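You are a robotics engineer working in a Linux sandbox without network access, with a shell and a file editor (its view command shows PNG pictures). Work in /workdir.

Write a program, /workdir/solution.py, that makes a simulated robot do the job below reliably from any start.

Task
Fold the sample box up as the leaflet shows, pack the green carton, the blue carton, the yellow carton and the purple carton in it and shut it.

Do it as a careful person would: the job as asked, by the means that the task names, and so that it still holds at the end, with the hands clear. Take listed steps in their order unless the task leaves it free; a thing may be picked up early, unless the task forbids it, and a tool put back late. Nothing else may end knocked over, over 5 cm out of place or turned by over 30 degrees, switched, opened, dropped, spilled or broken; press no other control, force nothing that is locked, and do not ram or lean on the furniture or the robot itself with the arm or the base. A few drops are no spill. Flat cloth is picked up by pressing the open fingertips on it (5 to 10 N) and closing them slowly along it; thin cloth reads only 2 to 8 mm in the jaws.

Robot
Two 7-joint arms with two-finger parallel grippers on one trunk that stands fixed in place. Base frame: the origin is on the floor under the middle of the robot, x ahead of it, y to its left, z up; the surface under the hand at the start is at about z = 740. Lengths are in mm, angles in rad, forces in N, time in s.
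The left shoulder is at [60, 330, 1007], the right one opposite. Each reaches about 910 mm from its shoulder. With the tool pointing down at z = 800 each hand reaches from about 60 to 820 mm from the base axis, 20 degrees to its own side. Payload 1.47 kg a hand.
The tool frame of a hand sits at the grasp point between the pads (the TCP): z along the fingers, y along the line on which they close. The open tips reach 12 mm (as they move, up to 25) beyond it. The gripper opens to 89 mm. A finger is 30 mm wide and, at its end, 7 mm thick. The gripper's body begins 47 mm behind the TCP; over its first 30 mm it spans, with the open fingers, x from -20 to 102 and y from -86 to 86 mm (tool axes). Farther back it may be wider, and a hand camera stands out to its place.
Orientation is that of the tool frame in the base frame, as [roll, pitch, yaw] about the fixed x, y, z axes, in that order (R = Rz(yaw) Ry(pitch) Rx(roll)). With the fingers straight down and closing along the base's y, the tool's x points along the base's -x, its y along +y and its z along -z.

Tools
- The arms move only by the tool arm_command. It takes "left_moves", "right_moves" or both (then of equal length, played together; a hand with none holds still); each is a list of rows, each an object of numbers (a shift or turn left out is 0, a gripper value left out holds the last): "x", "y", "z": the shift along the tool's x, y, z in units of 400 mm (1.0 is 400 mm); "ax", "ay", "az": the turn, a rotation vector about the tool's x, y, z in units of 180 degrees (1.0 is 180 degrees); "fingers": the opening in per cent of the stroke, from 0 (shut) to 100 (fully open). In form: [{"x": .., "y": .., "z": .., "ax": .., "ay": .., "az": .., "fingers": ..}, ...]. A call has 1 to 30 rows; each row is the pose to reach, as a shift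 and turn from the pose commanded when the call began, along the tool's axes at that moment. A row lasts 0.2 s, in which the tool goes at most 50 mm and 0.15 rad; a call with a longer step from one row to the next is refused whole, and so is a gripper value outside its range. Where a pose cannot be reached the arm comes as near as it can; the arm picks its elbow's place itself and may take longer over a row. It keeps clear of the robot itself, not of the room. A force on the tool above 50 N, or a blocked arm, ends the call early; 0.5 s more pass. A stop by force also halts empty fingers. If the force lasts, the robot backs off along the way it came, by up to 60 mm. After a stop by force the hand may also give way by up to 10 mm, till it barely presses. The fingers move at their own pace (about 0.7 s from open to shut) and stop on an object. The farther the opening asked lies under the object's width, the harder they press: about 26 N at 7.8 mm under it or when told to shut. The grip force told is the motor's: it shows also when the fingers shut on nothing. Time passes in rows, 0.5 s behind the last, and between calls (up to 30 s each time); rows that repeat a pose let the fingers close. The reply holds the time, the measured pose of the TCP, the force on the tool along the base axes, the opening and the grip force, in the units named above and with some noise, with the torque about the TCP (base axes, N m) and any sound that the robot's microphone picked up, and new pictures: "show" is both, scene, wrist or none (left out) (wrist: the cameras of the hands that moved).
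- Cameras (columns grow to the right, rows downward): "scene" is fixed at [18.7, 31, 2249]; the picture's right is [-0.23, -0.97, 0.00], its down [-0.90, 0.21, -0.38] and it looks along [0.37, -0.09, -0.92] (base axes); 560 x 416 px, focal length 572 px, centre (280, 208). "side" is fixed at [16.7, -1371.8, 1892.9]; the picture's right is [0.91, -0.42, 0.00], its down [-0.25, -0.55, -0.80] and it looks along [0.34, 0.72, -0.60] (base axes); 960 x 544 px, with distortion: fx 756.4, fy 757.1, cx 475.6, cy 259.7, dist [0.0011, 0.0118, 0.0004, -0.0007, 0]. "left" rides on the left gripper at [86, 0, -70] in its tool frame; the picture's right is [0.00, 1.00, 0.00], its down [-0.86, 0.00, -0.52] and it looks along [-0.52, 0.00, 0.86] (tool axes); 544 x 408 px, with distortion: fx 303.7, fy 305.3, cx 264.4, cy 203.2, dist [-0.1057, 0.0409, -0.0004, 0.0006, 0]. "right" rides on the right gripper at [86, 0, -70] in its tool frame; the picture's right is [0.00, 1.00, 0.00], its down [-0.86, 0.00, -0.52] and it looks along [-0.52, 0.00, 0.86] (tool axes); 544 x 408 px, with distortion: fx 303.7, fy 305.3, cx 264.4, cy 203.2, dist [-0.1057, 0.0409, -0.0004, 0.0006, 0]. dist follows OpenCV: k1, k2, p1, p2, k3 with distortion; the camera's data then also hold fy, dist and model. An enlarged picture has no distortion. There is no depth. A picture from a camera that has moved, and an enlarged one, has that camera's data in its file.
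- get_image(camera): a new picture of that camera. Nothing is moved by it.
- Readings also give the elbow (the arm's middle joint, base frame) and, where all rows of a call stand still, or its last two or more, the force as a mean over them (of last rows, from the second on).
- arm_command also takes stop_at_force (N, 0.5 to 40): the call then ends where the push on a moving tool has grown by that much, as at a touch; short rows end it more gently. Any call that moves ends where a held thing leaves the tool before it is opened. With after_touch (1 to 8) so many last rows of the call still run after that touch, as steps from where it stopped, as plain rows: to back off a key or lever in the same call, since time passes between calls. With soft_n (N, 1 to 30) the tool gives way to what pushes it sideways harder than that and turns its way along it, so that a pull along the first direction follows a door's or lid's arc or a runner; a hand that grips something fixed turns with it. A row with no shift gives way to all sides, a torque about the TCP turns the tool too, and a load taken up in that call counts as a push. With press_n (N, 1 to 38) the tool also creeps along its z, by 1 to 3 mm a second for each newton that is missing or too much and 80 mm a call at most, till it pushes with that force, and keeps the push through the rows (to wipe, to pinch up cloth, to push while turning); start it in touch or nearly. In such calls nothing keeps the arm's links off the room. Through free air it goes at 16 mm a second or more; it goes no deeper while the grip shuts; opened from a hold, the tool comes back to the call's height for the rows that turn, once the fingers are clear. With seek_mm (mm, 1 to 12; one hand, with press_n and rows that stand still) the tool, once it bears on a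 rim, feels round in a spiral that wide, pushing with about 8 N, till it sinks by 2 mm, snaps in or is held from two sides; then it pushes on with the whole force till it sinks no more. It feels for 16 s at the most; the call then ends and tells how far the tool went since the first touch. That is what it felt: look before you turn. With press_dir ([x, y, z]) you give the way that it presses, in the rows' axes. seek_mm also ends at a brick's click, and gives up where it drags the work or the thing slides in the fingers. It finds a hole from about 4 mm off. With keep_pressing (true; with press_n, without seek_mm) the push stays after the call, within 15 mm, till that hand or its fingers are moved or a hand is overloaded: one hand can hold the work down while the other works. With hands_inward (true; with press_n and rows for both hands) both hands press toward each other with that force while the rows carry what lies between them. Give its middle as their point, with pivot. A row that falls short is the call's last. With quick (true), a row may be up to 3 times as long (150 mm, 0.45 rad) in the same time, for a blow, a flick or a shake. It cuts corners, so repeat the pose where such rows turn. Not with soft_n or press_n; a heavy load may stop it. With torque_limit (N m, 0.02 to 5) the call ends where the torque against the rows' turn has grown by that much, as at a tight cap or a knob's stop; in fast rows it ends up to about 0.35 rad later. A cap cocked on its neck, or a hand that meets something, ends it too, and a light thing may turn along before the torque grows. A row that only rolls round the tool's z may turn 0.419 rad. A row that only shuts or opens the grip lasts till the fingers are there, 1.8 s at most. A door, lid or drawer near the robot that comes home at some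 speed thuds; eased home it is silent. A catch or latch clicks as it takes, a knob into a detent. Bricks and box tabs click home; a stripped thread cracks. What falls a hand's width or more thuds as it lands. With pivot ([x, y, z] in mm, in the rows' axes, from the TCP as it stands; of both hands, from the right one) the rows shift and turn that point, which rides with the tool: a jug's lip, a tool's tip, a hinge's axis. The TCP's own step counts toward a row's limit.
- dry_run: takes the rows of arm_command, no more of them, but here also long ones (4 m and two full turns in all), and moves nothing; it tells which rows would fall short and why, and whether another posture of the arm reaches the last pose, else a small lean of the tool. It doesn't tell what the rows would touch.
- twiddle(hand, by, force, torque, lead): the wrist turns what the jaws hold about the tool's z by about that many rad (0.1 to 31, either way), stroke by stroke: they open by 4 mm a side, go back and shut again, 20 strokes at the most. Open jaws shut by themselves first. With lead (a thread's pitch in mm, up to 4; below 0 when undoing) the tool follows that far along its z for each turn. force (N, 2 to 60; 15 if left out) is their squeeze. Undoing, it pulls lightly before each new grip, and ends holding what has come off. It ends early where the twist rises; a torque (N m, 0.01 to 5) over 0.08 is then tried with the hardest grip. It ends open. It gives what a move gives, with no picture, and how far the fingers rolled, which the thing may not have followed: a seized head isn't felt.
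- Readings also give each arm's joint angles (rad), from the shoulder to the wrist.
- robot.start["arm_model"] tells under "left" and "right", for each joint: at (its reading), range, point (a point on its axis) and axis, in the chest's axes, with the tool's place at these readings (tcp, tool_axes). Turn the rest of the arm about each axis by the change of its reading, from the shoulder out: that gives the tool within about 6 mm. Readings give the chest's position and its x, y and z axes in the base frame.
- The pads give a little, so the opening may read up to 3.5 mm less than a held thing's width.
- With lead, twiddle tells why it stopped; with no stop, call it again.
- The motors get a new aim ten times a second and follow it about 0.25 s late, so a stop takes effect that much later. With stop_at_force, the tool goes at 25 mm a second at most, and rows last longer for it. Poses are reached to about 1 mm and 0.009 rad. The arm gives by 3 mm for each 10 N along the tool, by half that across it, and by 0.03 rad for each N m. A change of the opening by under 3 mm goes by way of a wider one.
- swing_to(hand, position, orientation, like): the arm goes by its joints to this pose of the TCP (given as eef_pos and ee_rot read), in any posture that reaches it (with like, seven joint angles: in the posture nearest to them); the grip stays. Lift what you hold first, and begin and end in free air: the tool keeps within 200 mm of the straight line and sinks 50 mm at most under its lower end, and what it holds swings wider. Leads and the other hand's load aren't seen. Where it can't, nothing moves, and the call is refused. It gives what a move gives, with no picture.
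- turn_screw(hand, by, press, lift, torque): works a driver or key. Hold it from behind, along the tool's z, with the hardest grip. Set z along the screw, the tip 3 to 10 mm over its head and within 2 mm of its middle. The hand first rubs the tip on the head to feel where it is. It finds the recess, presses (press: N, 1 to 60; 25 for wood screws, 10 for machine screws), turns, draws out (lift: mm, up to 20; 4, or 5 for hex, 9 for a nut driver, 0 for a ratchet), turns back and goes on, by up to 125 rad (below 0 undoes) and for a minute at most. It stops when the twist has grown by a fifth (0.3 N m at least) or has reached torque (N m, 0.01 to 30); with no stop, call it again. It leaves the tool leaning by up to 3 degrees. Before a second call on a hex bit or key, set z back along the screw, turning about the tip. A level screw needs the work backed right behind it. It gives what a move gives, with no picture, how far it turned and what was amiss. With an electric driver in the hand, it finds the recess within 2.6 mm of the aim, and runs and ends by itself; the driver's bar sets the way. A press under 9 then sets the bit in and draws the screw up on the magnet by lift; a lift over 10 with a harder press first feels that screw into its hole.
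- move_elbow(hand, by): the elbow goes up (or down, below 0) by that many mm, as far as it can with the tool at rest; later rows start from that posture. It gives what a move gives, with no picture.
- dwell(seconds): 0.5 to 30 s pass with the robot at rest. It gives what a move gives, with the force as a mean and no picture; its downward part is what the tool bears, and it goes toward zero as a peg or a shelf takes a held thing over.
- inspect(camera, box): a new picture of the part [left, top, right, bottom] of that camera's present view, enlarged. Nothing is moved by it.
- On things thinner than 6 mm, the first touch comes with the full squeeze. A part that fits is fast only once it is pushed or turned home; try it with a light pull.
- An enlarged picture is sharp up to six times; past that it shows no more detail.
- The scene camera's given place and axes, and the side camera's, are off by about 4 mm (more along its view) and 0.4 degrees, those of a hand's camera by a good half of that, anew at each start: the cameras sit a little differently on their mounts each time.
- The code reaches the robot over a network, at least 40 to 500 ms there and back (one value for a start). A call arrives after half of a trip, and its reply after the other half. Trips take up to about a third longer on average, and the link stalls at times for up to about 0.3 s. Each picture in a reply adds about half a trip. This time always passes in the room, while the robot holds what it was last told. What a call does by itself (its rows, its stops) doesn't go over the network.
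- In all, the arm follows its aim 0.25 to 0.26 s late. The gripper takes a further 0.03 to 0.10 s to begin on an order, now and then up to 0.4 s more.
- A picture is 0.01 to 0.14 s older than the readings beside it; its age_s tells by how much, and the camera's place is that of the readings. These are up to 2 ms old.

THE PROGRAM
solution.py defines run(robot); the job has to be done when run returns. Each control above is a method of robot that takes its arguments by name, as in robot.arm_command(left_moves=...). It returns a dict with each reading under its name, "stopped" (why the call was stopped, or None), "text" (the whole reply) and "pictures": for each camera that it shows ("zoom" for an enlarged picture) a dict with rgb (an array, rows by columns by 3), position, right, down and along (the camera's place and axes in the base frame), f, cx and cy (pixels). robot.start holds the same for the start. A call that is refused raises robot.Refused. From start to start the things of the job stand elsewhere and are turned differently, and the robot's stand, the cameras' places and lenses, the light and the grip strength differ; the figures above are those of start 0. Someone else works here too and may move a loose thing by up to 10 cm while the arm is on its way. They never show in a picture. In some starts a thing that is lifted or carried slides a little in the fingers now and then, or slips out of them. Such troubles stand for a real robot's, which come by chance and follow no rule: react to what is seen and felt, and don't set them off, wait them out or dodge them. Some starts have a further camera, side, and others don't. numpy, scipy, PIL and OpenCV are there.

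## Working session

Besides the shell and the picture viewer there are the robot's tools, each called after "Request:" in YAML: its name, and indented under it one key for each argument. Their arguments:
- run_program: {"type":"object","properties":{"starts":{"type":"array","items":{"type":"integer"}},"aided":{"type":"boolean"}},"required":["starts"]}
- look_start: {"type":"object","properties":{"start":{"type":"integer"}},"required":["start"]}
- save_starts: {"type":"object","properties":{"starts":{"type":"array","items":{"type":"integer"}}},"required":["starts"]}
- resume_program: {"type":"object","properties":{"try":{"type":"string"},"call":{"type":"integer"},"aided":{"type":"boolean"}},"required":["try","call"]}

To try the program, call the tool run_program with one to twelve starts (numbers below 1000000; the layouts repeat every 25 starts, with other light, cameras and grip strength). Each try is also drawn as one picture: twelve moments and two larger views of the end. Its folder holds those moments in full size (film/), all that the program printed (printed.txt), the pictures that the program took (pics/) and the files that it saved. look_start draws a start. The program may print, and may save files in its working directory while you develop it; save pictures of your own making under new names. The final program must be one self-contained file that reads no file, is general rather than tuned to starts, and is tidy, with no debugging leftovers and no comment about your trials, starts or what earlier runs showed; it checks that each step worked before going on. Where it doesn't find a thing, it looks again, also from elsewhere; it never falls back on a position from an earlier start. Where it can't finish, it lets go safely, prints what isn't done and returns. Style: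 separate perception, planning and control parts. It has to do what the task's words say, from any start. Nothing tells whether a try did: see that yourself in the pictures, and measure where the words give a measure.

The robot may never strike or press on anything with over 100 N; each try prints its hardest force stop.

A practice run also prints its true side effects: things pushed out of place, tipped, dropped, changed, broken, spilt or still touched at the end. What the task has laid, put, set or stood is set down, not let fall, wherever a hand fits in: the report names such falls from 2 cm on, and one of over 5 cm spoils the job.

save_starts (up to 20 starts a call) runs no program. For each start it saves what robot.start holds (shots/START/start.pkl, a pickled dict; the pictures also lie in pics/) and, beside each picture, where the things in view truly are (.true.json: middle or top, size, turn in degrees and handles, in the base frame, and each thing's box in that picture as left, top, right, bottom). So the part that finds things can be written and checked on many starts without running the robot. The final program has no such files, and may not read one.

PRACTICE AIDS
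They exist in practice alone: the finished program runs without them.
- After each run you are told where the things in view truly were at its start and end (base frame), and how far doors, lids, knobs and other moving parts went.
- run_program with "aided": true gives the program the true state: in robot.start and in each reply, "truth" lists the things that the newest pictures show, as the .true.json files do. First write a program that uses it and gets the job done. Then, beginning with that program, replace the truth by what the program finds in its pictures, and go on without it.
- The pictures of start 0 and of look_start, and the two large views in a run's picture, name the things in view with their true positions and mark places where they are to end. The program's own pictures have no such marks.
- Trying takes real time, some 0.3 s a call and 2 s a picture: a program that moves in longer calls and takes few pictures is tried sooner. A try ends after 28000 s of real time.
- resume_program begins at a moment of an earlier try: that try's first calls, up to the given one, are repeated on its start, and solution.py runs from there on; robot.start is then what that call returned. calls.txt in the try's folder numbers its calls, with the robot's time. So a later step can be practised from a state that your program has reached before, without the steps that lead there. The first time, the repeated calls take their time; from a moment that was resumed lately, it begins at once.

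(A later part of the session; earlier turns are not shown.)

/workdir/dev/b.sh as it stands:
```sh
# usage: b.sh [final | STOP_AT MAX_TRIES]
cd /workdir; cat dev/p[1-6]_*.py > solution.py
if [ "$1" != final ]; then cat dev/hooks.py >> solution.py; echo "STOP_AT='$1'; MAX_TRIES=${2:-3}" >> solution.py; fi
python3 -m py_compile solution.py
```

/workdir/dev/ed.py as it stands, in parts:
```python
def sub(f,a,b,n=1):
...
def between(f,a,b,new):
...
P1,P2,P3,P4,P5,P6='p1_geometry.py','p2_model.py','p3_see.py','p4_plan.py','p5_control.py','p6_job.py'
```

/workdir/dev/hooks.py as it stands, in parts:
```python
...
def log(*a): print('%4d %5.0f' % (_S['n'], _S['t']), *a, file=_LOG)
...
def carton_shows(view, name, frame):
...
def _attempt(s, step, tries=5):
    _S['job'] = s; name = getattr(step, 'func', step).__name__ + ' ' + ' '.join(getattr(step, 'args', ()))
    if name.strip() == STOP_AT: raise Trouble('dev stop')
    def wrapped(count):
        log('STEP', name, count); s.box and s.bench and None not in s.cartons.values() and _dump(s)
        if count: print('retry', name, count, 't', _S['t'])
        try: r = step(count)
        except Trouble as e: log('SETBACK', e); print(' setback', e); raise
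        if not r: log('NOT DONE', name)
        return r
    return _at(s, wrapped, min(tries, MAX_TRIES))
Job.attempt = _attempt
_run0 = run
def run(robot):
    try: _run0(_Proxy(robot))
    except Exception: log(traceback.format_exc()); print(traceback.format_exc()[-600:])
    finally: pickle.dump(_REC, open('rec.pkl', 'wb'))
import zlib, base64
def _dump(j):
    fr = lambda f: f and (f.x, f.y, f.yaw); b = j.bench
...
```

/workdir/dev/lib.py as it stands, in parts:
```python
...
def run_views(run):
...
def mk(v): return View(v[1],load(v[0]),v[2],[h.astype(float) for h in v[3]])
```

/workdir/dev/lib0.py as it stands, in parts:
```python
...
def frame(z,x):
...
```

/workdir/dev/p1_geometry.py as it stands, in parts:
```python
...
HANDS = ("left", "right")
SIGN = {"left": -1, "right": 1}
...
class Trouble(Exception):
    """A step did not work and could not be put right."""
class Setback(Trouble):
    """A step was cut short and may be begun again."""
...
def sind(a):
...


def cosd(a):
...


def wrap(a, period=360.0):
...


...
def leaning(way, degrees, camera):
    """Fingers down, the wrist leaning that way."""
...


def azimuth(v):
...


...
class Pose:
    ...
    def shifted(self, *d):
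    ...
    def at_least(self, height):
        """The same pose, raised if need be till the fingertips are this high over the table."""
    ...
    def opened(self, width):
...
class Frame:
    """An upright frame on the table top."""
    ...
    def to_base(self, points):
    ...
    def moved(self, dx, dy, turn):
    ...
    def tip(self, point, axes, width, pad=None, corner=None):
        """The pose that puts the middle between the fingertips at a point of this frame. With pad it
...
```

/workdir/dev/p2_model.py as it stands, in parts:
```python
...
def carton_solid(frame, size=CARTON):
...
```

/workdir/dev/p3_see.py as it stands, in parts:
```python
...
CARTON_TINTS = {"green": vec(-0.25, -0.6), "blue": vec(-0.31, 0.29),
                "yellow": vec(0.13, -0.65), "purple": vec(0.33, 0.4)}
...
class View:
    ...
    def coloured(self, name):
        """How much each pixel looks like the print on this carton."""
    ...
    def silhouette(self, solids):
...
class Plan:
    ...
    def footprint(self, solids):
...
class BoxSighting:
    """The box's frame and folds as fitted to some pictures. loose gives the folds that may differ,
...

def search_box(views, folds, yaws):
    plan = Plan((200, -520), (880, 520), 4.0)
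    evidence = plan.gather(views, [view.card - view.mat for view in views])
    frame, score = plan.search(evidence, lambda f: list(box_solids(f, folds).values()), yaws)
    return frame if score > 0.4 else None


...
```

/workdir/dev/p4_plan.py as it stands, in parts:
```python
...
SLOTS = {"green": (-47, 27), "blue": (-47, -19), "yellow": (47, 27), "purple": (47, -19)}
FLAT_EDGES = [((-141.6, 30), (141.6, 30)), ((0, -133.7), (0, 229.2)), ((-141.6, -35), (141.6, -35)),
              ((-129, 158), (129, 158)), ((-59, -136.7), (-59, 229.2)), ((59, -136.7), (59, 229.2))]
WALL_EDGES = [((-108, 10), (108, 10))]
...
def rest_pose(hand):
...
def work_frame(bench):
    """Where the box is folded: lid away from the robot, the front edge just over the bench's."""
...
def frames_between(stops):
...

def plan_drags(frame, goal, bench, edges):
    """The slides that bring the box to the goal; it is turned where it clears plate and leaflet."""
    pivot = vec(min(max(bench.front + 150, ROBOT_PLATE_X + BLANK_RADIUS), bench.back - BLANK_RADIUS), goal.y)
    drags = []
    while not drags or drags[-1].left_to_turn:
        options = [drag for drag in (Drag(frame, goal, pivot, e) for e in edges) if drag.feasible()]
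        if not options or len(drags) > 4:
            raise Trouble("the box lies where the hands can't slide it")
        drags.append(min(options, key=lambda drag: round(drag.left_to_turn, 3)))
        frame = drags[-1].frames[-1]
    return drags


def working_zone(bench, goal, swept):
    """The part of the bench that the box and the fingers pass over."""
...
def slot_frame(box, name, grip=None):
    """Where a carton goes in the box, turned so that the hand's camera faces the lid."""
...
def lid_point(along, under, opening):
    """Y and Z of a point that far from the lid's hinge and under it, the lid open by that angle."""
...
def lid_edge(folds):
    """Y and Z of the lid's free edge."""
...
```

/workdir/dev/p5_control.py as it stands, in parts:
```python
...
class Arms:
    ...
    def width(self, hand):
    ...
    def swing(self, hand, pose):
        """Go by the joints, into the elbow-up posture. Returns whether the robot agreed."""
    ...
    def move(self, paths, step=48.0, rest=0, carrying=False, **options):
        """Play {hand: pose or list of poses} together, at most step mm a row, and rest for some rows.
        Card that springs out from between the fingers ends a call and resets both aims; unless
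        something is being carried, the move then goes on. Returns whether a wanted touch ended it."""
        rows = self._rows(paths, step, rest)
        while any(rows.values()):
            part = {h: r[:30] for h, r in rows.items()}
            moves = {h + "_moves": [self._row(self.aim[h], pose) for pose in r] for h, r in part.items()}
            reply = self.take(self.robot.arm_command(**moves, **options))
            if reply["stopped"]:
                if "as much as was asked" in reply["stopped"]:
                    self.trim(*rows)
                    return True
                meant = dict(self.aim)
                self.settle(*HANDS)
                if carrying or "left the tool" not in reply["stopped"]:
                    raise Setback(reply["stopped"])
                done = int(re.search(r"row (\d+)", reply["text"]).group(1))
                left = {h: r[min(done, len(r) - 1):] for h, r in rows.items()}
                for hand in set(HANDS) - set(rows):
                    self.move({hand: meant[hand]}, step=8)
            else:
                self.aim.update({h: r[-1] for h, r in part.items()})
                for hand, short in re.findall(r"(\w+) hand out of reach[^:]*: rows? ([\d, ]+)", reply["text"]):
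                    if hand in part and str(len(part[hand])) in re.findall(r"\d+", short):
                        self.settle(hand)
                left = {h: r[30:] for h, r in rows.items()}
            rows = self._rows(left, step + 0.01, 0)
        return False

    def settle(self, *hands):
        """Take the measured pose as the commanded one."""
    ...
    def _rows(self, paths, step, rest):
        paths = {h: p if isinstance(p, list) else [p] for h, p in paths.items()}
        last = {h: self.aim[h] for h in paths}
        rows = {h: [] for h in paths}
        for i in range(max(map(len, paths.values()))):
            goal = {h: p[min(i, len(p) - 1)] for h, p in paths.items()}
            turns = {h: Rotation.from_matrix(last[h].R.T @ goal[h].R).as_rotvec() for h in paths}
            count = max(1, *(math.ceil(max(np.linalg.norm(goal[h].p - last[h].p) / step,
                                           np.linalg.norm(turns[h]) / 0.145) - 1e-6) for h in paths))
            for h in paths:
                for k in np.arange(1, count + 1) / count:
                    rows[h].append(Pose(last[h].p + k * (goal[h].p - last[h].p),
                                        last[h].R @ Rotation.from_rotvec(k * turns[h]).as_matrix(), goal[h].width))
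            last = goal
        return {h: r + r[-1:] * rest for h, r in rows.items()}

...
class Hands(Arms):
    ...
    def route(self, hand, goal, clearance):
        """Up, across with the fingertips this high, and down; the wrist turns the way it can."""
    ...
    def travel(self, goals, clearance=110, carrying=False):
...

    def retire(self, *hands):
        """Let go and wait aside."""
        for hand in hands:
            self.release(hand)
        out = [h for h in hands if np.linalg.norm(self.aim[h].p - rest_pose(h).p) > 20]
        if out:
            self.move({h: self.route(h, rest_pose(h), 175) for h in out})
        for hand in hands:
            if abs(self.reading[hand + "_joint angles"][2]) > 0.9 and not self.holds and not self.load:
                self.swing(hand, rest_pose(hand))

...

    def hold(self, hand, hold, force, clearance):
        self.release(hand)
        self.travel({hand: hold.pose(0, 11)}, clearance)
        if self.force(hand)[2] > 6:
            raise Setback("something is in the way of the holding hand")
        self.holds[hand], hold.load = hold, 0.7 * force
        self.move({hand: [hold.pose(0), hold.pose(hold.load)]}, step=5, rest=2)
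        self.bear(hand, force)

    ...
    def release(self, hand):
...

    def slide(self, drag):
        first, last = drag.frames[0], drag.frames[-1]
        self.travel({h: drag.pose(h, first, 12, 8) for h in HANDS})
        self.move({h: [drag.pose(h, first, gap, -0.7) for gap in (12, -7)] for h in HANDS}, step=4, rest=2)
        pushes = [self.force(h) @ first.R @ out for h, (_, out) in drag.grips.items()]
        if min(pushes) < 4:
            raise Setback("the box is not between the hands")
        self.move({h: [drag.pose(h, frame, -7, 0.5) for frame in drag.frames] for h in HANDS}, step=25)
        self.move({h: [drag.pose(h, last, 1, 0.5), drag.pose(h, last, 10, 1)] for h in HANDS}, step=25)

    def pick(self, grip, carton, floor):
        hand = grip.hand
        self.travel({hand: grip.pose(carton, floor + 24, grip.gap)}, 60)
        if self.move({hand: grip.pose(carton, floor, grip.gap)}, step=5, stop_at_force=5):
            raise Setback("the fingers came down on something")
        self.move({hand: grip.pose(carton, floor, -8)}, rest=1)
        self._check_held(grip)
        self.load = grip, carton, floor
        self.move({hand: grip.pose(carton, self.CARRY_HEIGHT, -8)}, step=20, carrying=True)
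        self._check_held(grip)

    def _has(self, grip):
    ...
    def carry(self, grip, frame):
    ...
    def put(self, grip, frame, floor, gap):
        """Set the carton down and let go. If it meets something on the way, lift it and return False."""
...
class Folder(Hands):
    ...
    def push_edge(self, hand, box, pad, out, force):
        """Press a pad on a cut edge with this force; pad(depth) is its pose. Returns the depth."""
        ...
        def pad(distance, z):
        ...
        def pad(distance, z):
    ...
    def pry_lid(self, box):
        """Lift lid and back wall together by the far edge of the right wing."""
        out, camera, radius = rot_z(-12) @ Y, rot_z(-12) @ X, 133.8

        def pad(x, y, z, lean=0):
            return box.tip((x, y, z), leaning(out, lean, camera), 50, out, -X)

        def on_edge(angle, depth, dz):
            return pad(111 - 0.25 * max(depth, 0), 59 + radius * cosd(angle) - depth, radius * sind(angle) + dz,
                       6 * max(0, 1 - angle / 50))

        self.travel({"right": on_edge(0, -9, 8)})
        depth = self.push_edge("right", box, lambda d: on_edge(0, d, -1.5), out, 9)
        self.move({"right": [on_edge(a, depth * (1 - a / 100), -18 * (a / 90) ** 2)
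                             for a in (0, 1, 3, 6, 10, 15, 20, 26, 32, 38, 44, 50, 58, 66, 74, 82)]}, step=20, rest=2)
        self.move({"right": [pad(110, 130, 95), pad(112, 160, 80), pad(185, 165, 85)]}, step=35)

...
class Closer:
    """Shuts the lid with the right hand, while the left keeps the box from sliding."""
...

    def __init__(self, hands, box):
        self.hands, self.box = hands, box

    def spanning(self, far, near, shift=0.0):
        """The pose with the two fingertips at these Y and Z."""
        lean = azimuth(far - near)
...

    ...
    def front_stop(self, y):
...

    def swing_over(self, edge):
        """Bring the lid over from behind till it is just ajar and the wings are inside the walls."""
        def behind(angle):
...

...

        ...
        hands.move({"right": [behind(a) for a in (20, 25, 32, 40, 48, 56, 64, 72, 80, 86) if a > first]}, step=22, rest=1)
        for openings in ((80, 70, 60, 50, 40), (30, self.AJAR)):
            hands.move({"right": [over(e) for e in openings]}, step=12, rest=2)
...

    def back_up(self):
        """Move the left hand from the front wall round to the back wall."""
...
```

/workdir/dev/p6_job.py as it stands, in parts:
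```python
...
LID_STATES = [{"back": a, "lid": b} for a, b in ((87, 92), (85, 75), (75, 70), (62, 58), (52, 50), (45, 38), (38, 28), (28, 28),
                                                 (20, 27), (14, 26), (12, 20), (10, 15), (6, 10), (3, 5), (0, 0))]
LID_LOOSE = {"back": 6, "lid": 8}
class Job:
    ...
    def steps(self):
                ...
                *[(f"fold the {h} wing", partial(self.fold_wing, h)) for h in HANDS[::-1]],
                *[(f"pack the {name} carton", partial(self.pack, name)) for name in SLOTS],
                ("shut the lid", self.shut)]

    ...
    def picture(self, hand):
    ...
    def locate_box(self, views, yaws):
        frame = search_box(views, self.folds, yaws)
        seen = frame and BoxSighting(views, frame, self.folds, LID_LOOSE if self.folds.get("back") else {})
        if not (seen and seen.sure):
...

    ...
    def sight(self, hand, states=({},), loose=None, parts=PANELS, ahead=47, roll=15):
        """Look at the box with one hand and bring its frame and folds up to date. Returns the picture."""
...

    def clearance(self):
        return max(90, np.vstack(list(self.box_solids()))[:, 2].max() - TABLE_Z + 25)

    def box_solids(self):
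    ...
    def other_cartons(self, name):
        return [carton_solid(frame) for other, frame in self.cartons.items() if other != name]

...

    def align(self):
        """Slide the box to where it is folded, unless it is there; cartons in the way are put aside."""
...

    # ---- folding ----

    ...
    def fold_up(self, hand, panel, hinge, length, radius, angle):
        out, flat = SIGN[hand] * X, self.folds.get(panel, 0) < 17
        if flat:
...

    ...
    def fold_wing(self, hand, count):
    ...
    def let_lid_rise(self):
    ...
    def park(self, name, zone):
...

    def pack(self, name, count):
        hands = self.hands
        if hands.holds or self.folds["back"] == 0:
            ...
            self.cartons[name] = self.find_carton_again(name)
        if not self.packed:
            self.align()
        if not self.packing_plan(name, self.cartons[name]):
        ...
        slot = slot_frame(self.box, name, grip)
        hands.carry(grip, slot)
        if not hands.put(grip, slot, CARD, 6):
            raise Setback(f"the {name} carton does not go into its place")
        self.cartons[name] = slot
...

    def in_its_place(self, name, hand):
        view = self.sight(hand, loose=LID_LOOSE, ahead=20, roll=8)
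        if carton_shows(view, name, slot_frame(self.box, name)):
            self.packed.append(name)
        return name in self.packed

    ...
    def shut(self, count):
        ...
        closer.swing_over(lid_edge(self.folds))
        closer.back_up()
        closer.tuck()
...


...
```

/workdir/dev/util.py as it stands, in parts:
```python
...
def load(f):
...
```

```bash
cd /workdir && cat dev/ed.py && mkdir -p dev/old48 && cp dev/p[1-6]_*.py dev/old48/ && cat > /tmp/e.py <<'EOF'
exec(open('/workdir/dev/ed.py').read())
# --- pry_lid path
between(P5,"        def on_edge(angle, depth, dz):","        self.move({\"right\": [pad(110, 130, 95)",'''        def on_edge(angle, depth):
            r = radius - depth - 4 * min(angle / 25, 1) - 0.04 * angle
            return pad(111 - 0.25 * max(depth, 0), 59 + r * cosd(angle), r * sind(angle) - 1.5 * (angle == 0),
                       6 * max(0, 1 - angle / 50))

        self.travel({"right": on_edge(0, -9).shifted(0, 0, 9.5)})
        depth = self.push_edge("right", box, partial(on_edge, 0), out, 9)
        self.move({"right": [on_edge(a, depth) for a in (0, 1, 3, 6, 10, 15, 20, 26, 32, 38, 44, 50, 58, 66, 74, 82)]},
                  step=20, rest=2)
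''')
# --- out of reach
between(P5,"            else:\n                self.aim.update({h: r[-1] for h, r in part.items()})","                left = {h: r[30:]",'''            elif "out of reach" in reply["text"]:
                self.settle(*rows)
                raise Setback("a hand could not reach its place")
            else:
                self.aim.update({h: r[-1] for h, r in part.items()})
''')
between(P5,"    def retire(self, *hands):","    def hold(self, hand",'''    def resting(self, hand):
        return np.linalg.norm(self.aim[hand].p - rest_pose(hand).p) < 20

    def retire(self, *hands):
        """Let go and wait aside. An arm that is twisted, or can't get there straight, goes by its joints."""
        for hand in hands:
            self.release(hand)
        with contextlib.suppress(Setback):
            self.move({h: self.route(h, rest_pose(h), 175) for h in hands if not self.resting(h)})
        for hand in hands:
            twisted = abs(self.reading[hand + "_joint angles"][2]) > 0.9 and not self.holds and not self.load
            if twisted or not self.resting(hand):
                with contextlib.suppress(Setback):
                    self.move({hand: self.aim[hand].at_least(175)})
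                self.swing(hand, rest_pose(hand))
        if not all(map(self.resting, hands)):
            raise Setback("a hand can't get out of the way")

    def back_off(self):
        """After a setback: put a carton back, ease off the box, open the hands a little and lift them."""
        load, self.load = self.load, None
        with contextlib.suppress(Setback):
            if load and self._has(load[0]):
                self.move({load[0].hand: self.aim[load[0].hand].at_least(self.CARRY_HEIGHT)}, step=20)
                self.carry(*load[:2])
                self.put(*load, load[0].gap)
        for hand in HANDS:
            with contextlib.suppress(Setback):
                self.release(hand)
                self.move({hand: self.aim[hand].opened(self.width(hand) + 12)})
                self.move({hand: self.aim[hand].at_least(90)}, step=12)
        with contextlib.suppress(Setback):
            self.retire(*HANDS)

''')
sub(P5,"range(max(map(len, paths.values()))):","range(max(map(len, paths.values()), default=0)):")
sub(P5,"    def pick(self, grip, carton, floor):",'''    def tow(self, tow, clearance):
        hand, first, last = tow.hand, tow.frames[0], tow.frames[-1]
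        self.travel({hand: tow.pose(first, 30, 20)}, clearance)
        if self.move({hand: tow.pose(first, 30)}, step=5, stop_at_force=5):
            raise Setback("the fingers came down on something")
        self.move({hand: tow.pose(first, 5)}, rest=1)
        if self.width(hand) < 6.5:
            raise Setback("the front wall is not between the fingers")
        self.move({hand: [tow.pose(frame, 5) for frame in tow.frames]}, step=20, rest=1, carrying=True)
        self.move({hand: tow.pose(last, 24)})
        self.move({hand: tow.pose(last, 24, 25)}, step=15)

    def pick(self, grip, carton, floor):''')
sub(P4,"def plan_drags(",'''class Tow:
    """The slide of the box to the goal once its front wall is locked: one hand pinches that wall's top."""

    def __init__(self, frame, goal):
        self.frames = frames_between([frame, goal])
        self.hand = "left" if wrap(frame.yaw - goal.yaw) > 0 else "right"

    def pose(self, frame, width, height=0):
        return frame.tip((0, -55.5, 26.5 + height), leaning(X, 0, -SIGN[self.hand] * X), width)

    def swept(self, folds):
        return [solid for frame in self.frames for solid in box_solids(frame, folds).values()]


def plan_drags(''')
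# --- perception
sub(P3,"def search_box(",'''def box_shows(view, frame, folds, cartons):
    """Whether card, and next to no mat, shows where the box should be. A rough test that works close up."""
    mask = view.silhouette(box_solids(frame, folds).values()) > view.silhouette(cartons)
    return view.mat[mask].sum() < 0.12 * view.card[mask].sum()


def search_box(''')
# --- job
between(P6,"    def align(self):","    # ---- folding ----",'''    def askew(self):
        """Whether the box lies too far from where it is worked on."""
        goal = work_frame(self.bench)
        slack = (25, 25, 10) if self.folds.get("front", 0) > 80 else (6.5, 25, 4)
        return (np.abs((self.box.x - goal.x - 1.5, self.box.y - goal.y, wrap(self.box.yaw - goal.yaw))) > slack).any()

    def slides_to(self, goal):
        if not self.askew():
            return []
        if self.folds.get("front", 0) > 80:
            return [Tow(self.box, goal)]
        return plan_drags(self.box, goal, self.bench, WALL_EDGES if self.folds.get("right side", 0) > 60 else FLAT_EDGES)

    def align(self):
        """Slide the box to where it is worked on, unless it is there; cartons in the way are put aside."""
        goal = work_frame(self.bench)
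        for _ in range(8):
            slides = self.slides_to(goal)
            zone = working_zone(self.bench, goal, [solid for slide in slides for solid in slide.swept(self.folds)])
            in_the_way = [name for name, frame in self.cartons.items() if name not in self.packed
                          and (self.bench.plan.footprint([carton_solid(frame)]) & zone).any()]
            for name in in_the_way:
                self.park(name, zone)
            if not slides:
                return
            if not in_the_way:
                self.hands.retire(*HANDS)
                self.lost = True
                (self.hands.tow if isinstance(slides[0], Tow) else self.hands.slide)(slides[0], self.clearance())
                self.box, self.lost = slides[0].frames[-1], False
            self.sight("left" if self.box.y > goal.y + 1 else "right", loose=self.lid_slack())
        raise Trouble("the box could not be brought to the front of the bench")

''')
sub(P5,"    def slide(self, drag):","    def slide(self, drag, clearance):")
sub(P5,"self.travel({h: drag.pose(h, first, 12, 8) for h in HANDS})","self.travel({h: drag.pose(h, first, 12, 8) for h in HANDS}, clearance)")
sub(P6,"BoxSighting(views, frame, self.folds, LID_LOOSE if self.folds.get(\"back\") else {})","BoxSighting(views, frame, self.folds, self.lid_slack())")
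sub(P6,"    def clearance(self):",'''    def glance(self, hand, *cartons):
        """Make sure, from wherever the hand is, that the box hasn't been moved."""
        if not box_shows(self.picture(hand), self.box, self.folds, [*cartons, *self.other_cartons(None)]):
            self.lost = True
            raise Setback("the box is not where it was")

    def lid_slack(self):
        return LID_LOOSE if self.folds.get("back") else {}

    def clearance(self):''')
sub(P6,"        return [carton_solid(frame) for other, frame in self.cartons.items() if other != name]",
"        return [carton_solid(slot_frame(self.box, other) if other in self.packed else frame)\n                for other, frame in self.cartons.items() if other != name]")
sub(P6,"self.folds.get(panel, 0) < 17","self.folds.get(panel, 0) < 25")
sub(P6,"        if not self.packed:\n            self.align()","        if self.askew():\n            self.align()")
sub(P6,"        hands.carry(grip, slot)\n","        hands.carry(grip, slot)\n        self.glance(grip.hand, carton_solid(slot) + hands.CARRY_HEIGHT * Z)\n")
between(P6,"        if count:\n            self.sight(\"right\", LID_STATES, LID_LOOSE)","        closer.back_up()",'''        if count:
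            self.sight("right", LID_STATES, LID_LOOSE)
        if self.folds["back"] + self.folds["lid"] < 115:
            self.align()
        if count and self.folds["back"] + self.folds["lid"] < 75:
            for hand in HANDS[::-1]:
                self.fold_wing(hand, count)
            self.let_lid_rise()
        self.hands.retire(*HANDS)
        closer = Closer(self.hands, self.box, lid_edge(self.folds))
        closer.approach()
        self.glance("left")
        closer.swing_over()
''')
between(P5,"    def __init__(self, hands, box):\n        self.hands, self.box = hands, box","    def spanning(",'''    def __init__(self, hands, box, edge):
        self.hands, self.box, self.edge = hands, box, edge
        self.first = max(16, azimuth(edge - (59, 0)) - 20)

''')
between(P5,"    def swing_over(self, edge):","        for openings in ((80",'''    def behind(self, angle):
        """The far fingertip behind the lid, at this angle about the foot of the back wall."""
        point = (self.ACROSS, 52.5 + 141 * cosd(angle) + angle / 18.75, 141 * sind(angle) - 12.5 - angle / 15)
        return self.box.tip(point, leaning(Y, 6 * max(0, 1 - angle / 50), X), 80, Y)

    def approach(self):
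        """Bring the right hand down clear of the lid's edge, and the left one near the front wall."""
        clear = max(0, self.edge[0] + 31 - 52.5 - 141 * cosd(self.first))
        self.hands.travel({"right": self.behind(self.first).shifted(self.box.R @ Y * clear),
                           "left": self.front_stop(-71).shifted(self.box.R @ (-20, 0, 30))}, max(110, self.edge[1] + 45))

    def swing_over(self):
        """Bring the lid over from behind till it is just ajar and the wings are inside the walls."""
        def over(opening):
            far = lid_point(86, -1.5, opening)
            return self.spanning(far, far - (62, 0))

        hands, arc = self.hands, [a for a in (20, 25, 32, 40, 48, 56, 64, 72, 80, 86) if a > self.first]
        hands.move({"left": [self.front_stop(-70), self.front_stop(-62)],
                    "right": [hands.aim["right"], self.behind(self.first)]}, step=6)
        hands.move({"right": [self.behind(a) for a in arc]}, step=22, rest=1)
''')
EOF
python3 /tmp/e.py && cat >> dev/hooks.py <<'EOF'
_bx = box_shows
def box_shows(view, frame, folds, cartons):
    mask = view.silhouette(box_solids(frame, folds).values()) > view.silhouette(cartons)
    log('GLANCE mat %.0f card %.0f ratio %.3f' % (view.mat[mask].sum(), view.card[mask].sum(), view.mat[mask].sum() / (1 + view.card[mask].sum())))
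    _REC.append(('glance', view.n, (frame.x, frame.y, frame.yaw), dict(folds), cartons))
    return _bx(view, frame, folds, cartons)
EOF
sh dev/b.sh
cat > /tmp/t.py <<'EOF'
exec(open('/workdir/dev/lib.py').read())
for s in (1,2,5,6,10,11,12,14,16,17,20,22):
    run=f'048_start{s}'; rec,V,T=run_views(run)
    sh=[r for r in rec if r[0]=='shows' and r[2]=='purple']
    if not sh: continue
    n=sh[-1][1]; v=mk(V[n]); x,y,yaw=sh[-1][3]
    f=Frame(x,y,yaw-90); box=Frame(*f.to_base((-47,19,0))[:2],yaw-90)
    out=[]
    for name in SLOTS:
        fr=slot_frame(box,name); mask=v.silhouette([carton_solid(fr)[4:]])>0
        foreign=v.card*(1-v.coloured(name))+v.mat+2*sum(v.coloured(o) for o in CARTON_TINTS if o!=name)
        out.append('%s %.2f'%(name,foreign[mask].sum()/v.clear[mask].sum()))
    print(s,n,V[n][1],out)
EOF
python3 /tmp/t.py
```

```text
def sub(f,a,b,n=1):
    f='/workdir/dev/'+f; s=open(f).read(); assert s.count(a)==n,(f,a,s.count(a)); open(f,'w').write(s.replace(a,b))
def between(f,a,b,new):
    f='/workdir/dev/'+f; s=open(f).read(); assert s.count(a)==1,(f,a,s.count(a)); i=s.index(a); j=s.index(b,i+len(a)) if b else len(s); open(f,'w').write(s[:i]+new+s[j:])
P1,P2,P3,P4,P5,P6='p1_geometry.py','p2_model.py','p3_see.py','p4_plan.py','p5_control.py','p6_job.py'
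1 253 right ['green 0.02', 'blue 0.06', 'yellow 0.33', 'purple 0.05']
2 281 right ['green 0.11', 'blue 0.13', 'yellow 0.23', 'purple 0.06']
5 278 right ['green 0.03', 'blue 0.12', 'yellow 0.28', 'purple 0.07']
6 276 right ['green 0.09', 'blue 0.13', 'yellow 0.28', 'purple 0.10']
10 22 right ['green 0.99', 'blue 1.05', 'yellow 1.02', 'purple 0.18']
11 236 right ['green 0.11', 'blue 0.18', 'yellow 0.20', 'purple 0.06']
12 262 right ['green 0.04', 'blue 0.05', 'yellow 0.29', 'purple 0.04']
14 304 right ['green 0.17', 'blue 0.14', 'yellow 0.17', 'purple 0.04']
16 262 right ['green 0.03', 'blue 0.10', 'yellow 0.28', 'purple 0.07']
17 351 left ['green 0.15', 'blue 0.13', 'yellow 0.19', 'purple 0.08']
20 279 right ['green 0.07', 'blue 0.14', 'yellow 0.30', 'purple 0.09']
22 316 right ['green 0.10', 'blue 0.08', 'yellow 0.20', 'purple 0.02']
```

```bash
cd /workdir && cat > /tmp/e.py <<'EOF'
exec(open('/workdir/dev/ed.py').read())
sub(P6,'''*[(f"pack the {name} carton", partial(self.pack, name)) for name in SLOTS],''','''*[(f"pack the {name} carton", partial(self.pack, list(SLOTS)[:i + 1])) for i, name in enumerate(SLOTS)],''')
sub(P6,"    def pack(self, name, count):\n",'''    def pack(self, names, count):
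        """Put in whichever of these cartons is not yet in the box."""
        return all(name in self.packed or self.put_in(name) for name in names) and set(names) <= set(self.packed)

    def put_in(self, name):
''')
between(P6,"        if carton_shows(view, name, slot_frame(self.box, name)):","        return name in self.packed",'''        self.packed = [n for n in self.packed + [name] if carton_shows(view, n, slot_frame(self.box, n))]
''')
sub('hooks.py',"' '.join(getattr(step, 'args', ()))","' '.join(a if isinstance(a, str) else a[-1] for a in getattr(step, 'args', ()))")
EOF
python3 /tmp/e.py && sh dev/b.sh '' 4 && sed -n '/def put_in/,/^def run/p' dev/p6_job.py
```

```text
    def put_in(self, name):
        hands = self.hands
        if hands.holds or self.folds["back"] == 0:
            self.let_lid_rise()
        if self.floor_under(self.cartons[name]):
            if self.in_its_place(name, "right"):
                return True
            self.cartons[name] = self.find_carton_again(name)
        if self.askew():
            self.align()
        if not self.packing_plan(name, self.cartons[name]):
            self.park(name, working_zone(self.bench, self.box, []))
        grip, _ = self.take_up(name, lambda carton: self.packing_plan(name, carton) or self.give_way(name))
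        across = self.box.from_base(self.cartons[name].origin)[0]
        slot = slot_frame(self.box, name, grip)
        hands.carry(grip, Frame(*self.box.to_base((math.copysign(210, across), 0, 0))[:2], slot.yaw))
        if (across > 0) == (grip.hand == "right"):
            self.sight(OTHER[grip.hand], loose=LID_LOOSE)
            hands.retire(OTHER[grip.hand])
        slot = slot_frame(self.box, name, grip)
        hands.carry(grip, slot)
        self.glance(grip.hand, carton_solid(slot) + hands.CARRY_HEIGHT * Z)
        if not hands.put(grip, slot, CARD, 6):
            raise Setback(f"the {name} carton does not go into its place")
        self.cartons[name] = slot
        return self.in_its_place(name, grip.hand)

    def in_its_place(self, name, hand):
        view = self.sight(hand, loose=LID_LOOSE, ahead=20, roll=8)
        self.packed = [n for n in self.packed + [name] if carton_shows(view, n, slot_frame(self.box, n))]
        return name in self.packed

    @staticmethod
    def give_way(name):
        raise Setback(f"the {name} carton can't be taken by its ends")

    def shut(self, count):
        if count:
            self.sight("right", LID_STATES, LID_LOOSE)
        if self.folds["back"] + self.folds["lid"] < 115:
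            self.align()
        if count and self.folds["back"] + self.folds["lid"] < 75:
            for hand in HANDS[::-1]:
                self.fold_wing(hand, count)
            self.let_lid_rise()
        self.hands.retire(*HANDS)
        closer = Closer(self.hands, self.box, lid_edge(self.folds))
        closer.approach()
        self.glance("left")
        closer.swing_over()
        closer.back_up()
        closer.tuck()
        self.folds.update(LID_STATES[0])
        self.hands.retire("left")
        self.sight("right", LID_STATES, {"lid": 5, "back": 1}, ahead=10, roll=45)
        self.hands.retire(*HANDS)
        return self.folds["back"] + self.folds["lid"] > 174


def run(robot):
```

Request:
run_program:
  starts: [10,22,17,13,18,19,23,24,3,9,7,15]
  aided: true

```text
start 10: the program ran to its end; ended at 732 s after 305 calls; force stops 0; side effects: none; picture: runs/049_start10/film.png
truly, at the start (base frame, mm): sample box middle [545.0, -47.0, 742.0], turned -74.0 degrees; green carton middle [560.0, 207.0, 750.0], turned 161.0 degrees; sample box inside top [546.0, -46.0, 743.0], turned -74.0 degrees; blue carton middle [579.0, 323.0, 750.0], turned 61.0 degrees; yellow carton middle [533.0, -317.0, 750.0], turned -98.0 degrees; purple carton middle [627.0, -213.0, 750.0], turned 114.0 degrees; sample box right front ear middle [506.0, -187.0, 742.0], turned to -0.0 degrees (shut 90.0, open 0.0); sample box inner wall middle [432.0, -80.0, 742.0], turned to 0.0 degrees (shut 90.0, open 0.0); sample box wall top middle [451.0, -74.0, 742.0], turned to 0.0 degrees (shut 90.0, open 0.0); sample box front wall middle [471.0, -68.0, 742.0], turned to -0.0 degrees (shut 90.0, open 0.0); sample box right side middle [580.0, -166.0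, 742.0], turned to -0.0 degrees (shut 90.0, open 0.0); sample box left side middle [510.0, 72.0, 742.0], turned to -0.0 degrees (shut 90.0, open 0.0); sample box left front ear middle [436.0, 50.0, 742.0], turned to -0.0 degrees (shut 90.0, open 0.0); sample box right back ear middle [653.0, -144.0, 742.0], turned to 0.0 degrees (shut 90.0, open 0.0); sample box left back ear middle [583.0, 94.0, 742.0], turned to 0.0 degrees (shut 90.0, open 0.0); sample box back wall middle [618.0, -25.0, 742.0], turned to -0.0 degrees (shut 90.0, open 0.0)
truly, at the end (base frame, mm): sample box middle [435.0, -21.0, 741.0], turned -94.0 degrees; green carton middle [463.0, 23.0, 753.0], turned -4.0 degrees; sample box inside top [437.0, -21.0, 743.0], turned -94.0 degrees; blue carton middle [418.0, 27.0, 753.0], turned -4.0 degrees; yellow carton middle [457.0, -70.0, 753.0], turned 176.0 degrees; purple carton middle [411.0, -68.0, 753.0], turned -4.0 degrees; green plug middle [477.0, -482.0, 746.0], turned 177.0 degrees; black plug middle [514.0, -482.0, 746.0], turned 177.0 degrees; blue plug middle [551.0, -494.0, 746.0], turned 177.0 degrees; red plug middle [440.0, -506.0, 746.0], turned 177.0 degrees; white plug middle [403.0, -494.0, 746.0], turned 177.0 degrees; sample box right lid wing middle [433.0, -121.0, 765.0], turned to 95.7 degrees (shut 90.0, open 0.0); sample box right side middle [428.0, -127.0, 759.0], turned to 91.0 degrees (shut 90.0, open 0.0); yellow plug middle [588.0, -506.0, 746.0], turned 177.0 degrees; sample box right back ear middle [484.0, -110.0, 758.0], turned to 91.7 degrees (shut 90.0, open 0.0); sample box left side middle [443.0, 85.0, 759.0], turned to 91.5 degrees (shut 90.0, open 0.0)
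truly, parts that move: sample box right front ear turns from 90 (shut) to 0 (open) degrees: -0 at the start, -76.1 to 172 on the way, 89.4 at the end; sample box inner wall turns from 90 (shut) to 0 (open) degrees: 0 at the start, -0.3 to 111.1 on the way, 90.5 at the end; sample box wall top turns from 90 (shut) to 0 (open) degrees: 0 at the start, 0 to 98.6 on the way, 88.3 at the end; sample box front wall turns from 90 (shut) to 0 (open) degrees: -0 at the start, -0 to 92 on the way, 89.1 at the end; sample box right side turns from 90 (shut) to 0 (open) degrees: -0 at the start, -0 to 159.6 on the way, 91 at the end; sample box left side turns from 90 (shut) to 0 (open) degrees: -0 at the start, -0.1 to 159.8 on the way, 91.5 at the end; sample box left front ear turns from 90 (shut) to 0 (open) degrees: -0 at the start, -76.9 to 169.2 on the way, 89.4 at the end; sample box right back ear turns from 90 (shut) to 0 (open) degrees: 0 at the start, -76.1 to 172 on the way, 91.7 at the end
retry fold_back  1 t 368.2
The box is folded, packed and shut.

start 22: the program ran to its end; ended at 456 s after 198 calls; force stops 0; side effects: none; picture: runs/049_start22/film.png
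truly, at the start (base frame, mm): sample box middle [421.0, 94.0, 742.0], turned -75.0 degrees; green carton middle [387.0, 315.0, 750.0], turned 5.0 degrees; sample box inside top [423.0, 94.0, 743.0], turned -75.0 degrees; blue carton middle [470.0, 280.0, 750.0], turned 55.0 degrees; yellow carton middle [484.0, -247.0, 750.0], turned 114.0 degrees; purple carton middle [696.0, -115.0, 750.0], turned -73.0 degrees; sample box right side middle [455.0, -26.0, 742.0], turned to -0.0 degrees (shut 90.0, open 0.0); sample box right front ear middle [380.0, -46.0, 742.0], turned to -0.0 degrees (shut 90.0, open 0.0); sample box right back ear middle [528.0, -5.0, 742.0], turned to 0.0 degrees (shut 90.0, open 0.0); sample box right lid wing middle [597.0, 23.0, 742.0], turned to 0.0 degrees (shut 90.0, open 0.0); sample box front wall middle [347.0, 73.0, 742.0], turned to -0.0 degrees (shut 90.0, open 0.0); sample box back wall middle [495.0, 114.0, 742.0], turned to -0.0 degrees (shut 90.0, open 0.0); sample box wall top middle [327.0, 68.0, 742.0], turned to 0.0 degrees (shut 90.0, open 0.0); sample box inner wall middle [308.0, 62.0, 742.0], turned to 0.0 degrees (shut 90.0, open 0.0); sample box lid middle [564.0, 133.0, 742.0], turned to 0.0 degrees (shut 90.0, open 0.0); sample box left back ear middle [462.0, 233.0, 742.0], turned to 0.0 degrees (shut 90.0, open 0.0)
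truly, at the end (base frame, mm): sample box middle [404.0, -21.0, 741.0], turned -93.0 degrees; green carton middle [369.0, 330.0, 750.0], turned 0.0 degrees; sample box inside top [405.0, -21.0, 743.0], turned -93.0 degrees; blue carton middle [481.0, 301.0, 750.0], turned 90.0 degrees; yellow carton middle [490.0, -260.0, 750.0], turned 90.0 degrees; purple carton middle [700.0, -109.0, 750.0], turned -180.0 degrees; black plug middle [464.0, -482.0, 746.0], turned 177.0 degrees; green plug middle [427.0, -482.0, 746.0], turned 177.0 degrees; blue plug middle [501.0, -494.0, 746.0], turned 177.0 degrees; sample box right lid wing middle [544.0, -142.0, 765.0], turned to 1.4 degrees (shut 90.0, open 0.0); yellow plug middle [538.0, -506.0, 746.0], turned 177.0 degrees; red plug middle [390.0, -506.0, 746.0], turned 177.0 degrees; sample box right side middle [399.0, -127.0, 759.0], turned to 90.1 degrees (shut 90.0, open 0.0); sample box right back ear middle [455.0, -109.0, 759.0], turned to 90.4 degrees (shut 90.0, open 0.0); white plug middle [353.0, -494.0, 746.0], turned 177.0 degrees; sample box left lid wing middle [555.0, 87.0, 765.0], turned to 0.0 degrees (shut 90.0, open 0.0)
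truly, parts that move: sample box right side turns from 90 (shut) to 0 (open) degrees: -0 at the start, -0 to 159.6 on the way, 90.1 at the end; sample box right front ear turns from 90 (shut) to 0 (open) degrees: -0 at the start, -76.4 to 170.1 on the way, 89.4 at the end; sample box right back ear turns from 90 (shut) to 0 (open) degrees: 0 at the start, -76.3 to 170.8 on the way, 90.4 at the end; sample box right lid wing turns from 90 (shut) to 0 (open) degrees: 0 at the start, 0 to 1.4 on the way, 1.4 at the end; sample box front wall turns from 90 (shut) to 0 (open) degrees: -0 at the start, -0 to 91.9 on the way, 89.1 at the end; sample box back wall turns from 90 (shut) to 0 (open) degrees: -0 at the start, -0.7 to 2.8 on the way, 2.8 at the end; sample box wall top turns from 90 (shut) to 0 (open) degrees: 0 at the start, -0.5 to 98.4 on the way, 90.6 at the end; sample box inner wall turns from 90 (shut) to 0 (open) degrees: 0 at the start, -1.2 to 110.4 on the way, 88.3 at the end
retry fold_back  1 t 386.0
retry fold_back  2 t 407.2
retry fold_back  3 t 425.1
Could not fold the back wall up: it was not seen to work.
Not done: fold the back wall up; fold the flap; fold the right wing; fold the left wing; pack the green carton; pack the blue carton; pack the yellow carton; pack the purple carton; shut the lid.

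start 17: the program ran to its end; ended at 824 s after 377 calls; force stops 0; side effects: none; picture: runs/049_start17/film.png
truly, at the start (base frame, mm): sample box middle [469.0, -56.0, 742.0], turned -154.0 degrees; green carton middle [437.0, 207.0, 750.0], turned 157.0 degrees; sample box inside top [469.0, -58.0, 743.0], turned -154.0 degrees; blue carton middle [610.0, 133.0, 750.0], turned -146.0 degrees; yellow carton middle [620.0, -317.0, 750.0], turned -130.0 degrees; purple carton middle [656.0, 7.0, 750.0], turned 36.0 degrees; sample box right back ear middle [391.0, -179.0, 742.0], turned to 0.0 degrees (shut 90.0, open 0.0); sample box right lid wing middle [432.0, -242.0, 742.0], turned to 0.0 degrees (shut 90.0, open 0.0); sample box left front ear middle [546.0, 67.0, 742.0], turned to -0.0 degrees (shut 90.0, open 0.0); sample box back wall middle [503.0, -125.0, 742.0], turned to -0.0 degrees (shut 90.0, open 0.0); sample box right side middle [357.0, -111.0, 742.0], turned to -0.0 degrees (shut 90.0, open 0.0); sample box lid middle [534.0, -189.0, 742.0], turned to 0.0 degrees (shut 90.0, open 0.0); sample box lid flap middle [564.0, -250.0, 742.0], turned to -0.0 degrees (shut 90.0, open 0.0); sample box right front ear middle [323.0, -42.0, 742.0], turned to -0.0 degrees (shut 90.0, open 0.0); sample box left side middle [580.0, -2.0, 742.0], turned to -0.0 degrees (shut 90.0, open 0.0); sample box front wall middle [435.0, 12.0, 742.0], turned to -0.0 degrees (shut 90.0, open 0.0)
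truly, at the end (base frame, mm): sample box middle [403.0, -18.0, 741.0], turned -93.0 degrees; green carton middle [432.0, 28.0, 753.0], turned -2.0 degrees; sample box inside top [404.0, -18.0, 743.0], turned -93.0 degrees; blue carton middle [385.0, 29.0, 753.0], turned 177.0 degrees; yellow carton middle [408.0, -162.0, 750.0], turned 177.0 degrees; purple carton middle [698.0, 50.0, 750.0], turned 0.0 degrees; sample box right lid wing middle [537.0, -125.0, 783.0], turned to 100.0 degrees (shut 90.0, open 0.0); sample box right side middle [398.0, -125.0, 759.0], turned to 89.1 degrees (shut 90.0, open 0.0); sample box right back ear middle [454.0, -107.0, 759.0], turned to 89.9 degrees (shut 90.0, open 0.0); sample box left lid wing middle [546.0, 75.0, 783.0], turned to 101.6 degrees (shut 90.0, open 0.0); sample box left side middle [407.0, 88.0, 759.0], turned to 90.1 degrees (shut 90.0, open 0.0); black plug middle [464.0, -582.0, 746.0], turned 177.0 degrees; sample box left back ear middle [462.0, 65.0, 759.0], turned to 89.9 degrees (shut 90.0, open 0.0); green plug middle [427.0, -582.0, 746.0], turned 177.0 degrees; sample box right front ear middle [343.0, -101.0, 759.0], turned to 89.4 degrees (shut 90.0, open 0.0); blue plug middle [501.0, -594.0, 746.0], turned 177.0 degrees
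truly, parts that move: sample box right back ear turns from 90 (shut) to 0 (open) degrees: 0 at the start, -75.9 to 169.2 on the way, 89.9 at the end; sample box right lid wing turns from 90 (shut) to 0 (open) degrees: 0 at the start, 0 to 169.4 on the way, 100 at the end; sample box left front ear turns from 90 (shut) to 0 (open) degrees: -0 at the start, -76.3 to 172 on the way, 89.4 at the end; sample box back wall turns from 90 (shut) to 0 (open) degrees: -0 at the start, -1.1 to 76.1 on the way, 10.8 at the end; sample box right side turns from 90 (shut) to 0 (open) degrees: -0 at the start, -0.1 to 159.5 on the way, 89.1 at the end; sample box lid turns from 90 (shut) to 0 (open) degrees: 0 at the start, -0.2 to 59.6 on the way, 14.6 at the end; sample box lid flap turns from 90 (shut) to 0 (open) degrees: -0 at the start, -11.2 to 94.2 on the way, 47.4 at the end; sample box right front ear turns from 90 (shut) to 0 (open) degrees: -0 at the start, -76 to 170.5 on the way, 89.4 at the end
retry fold_back  1 t 421.6
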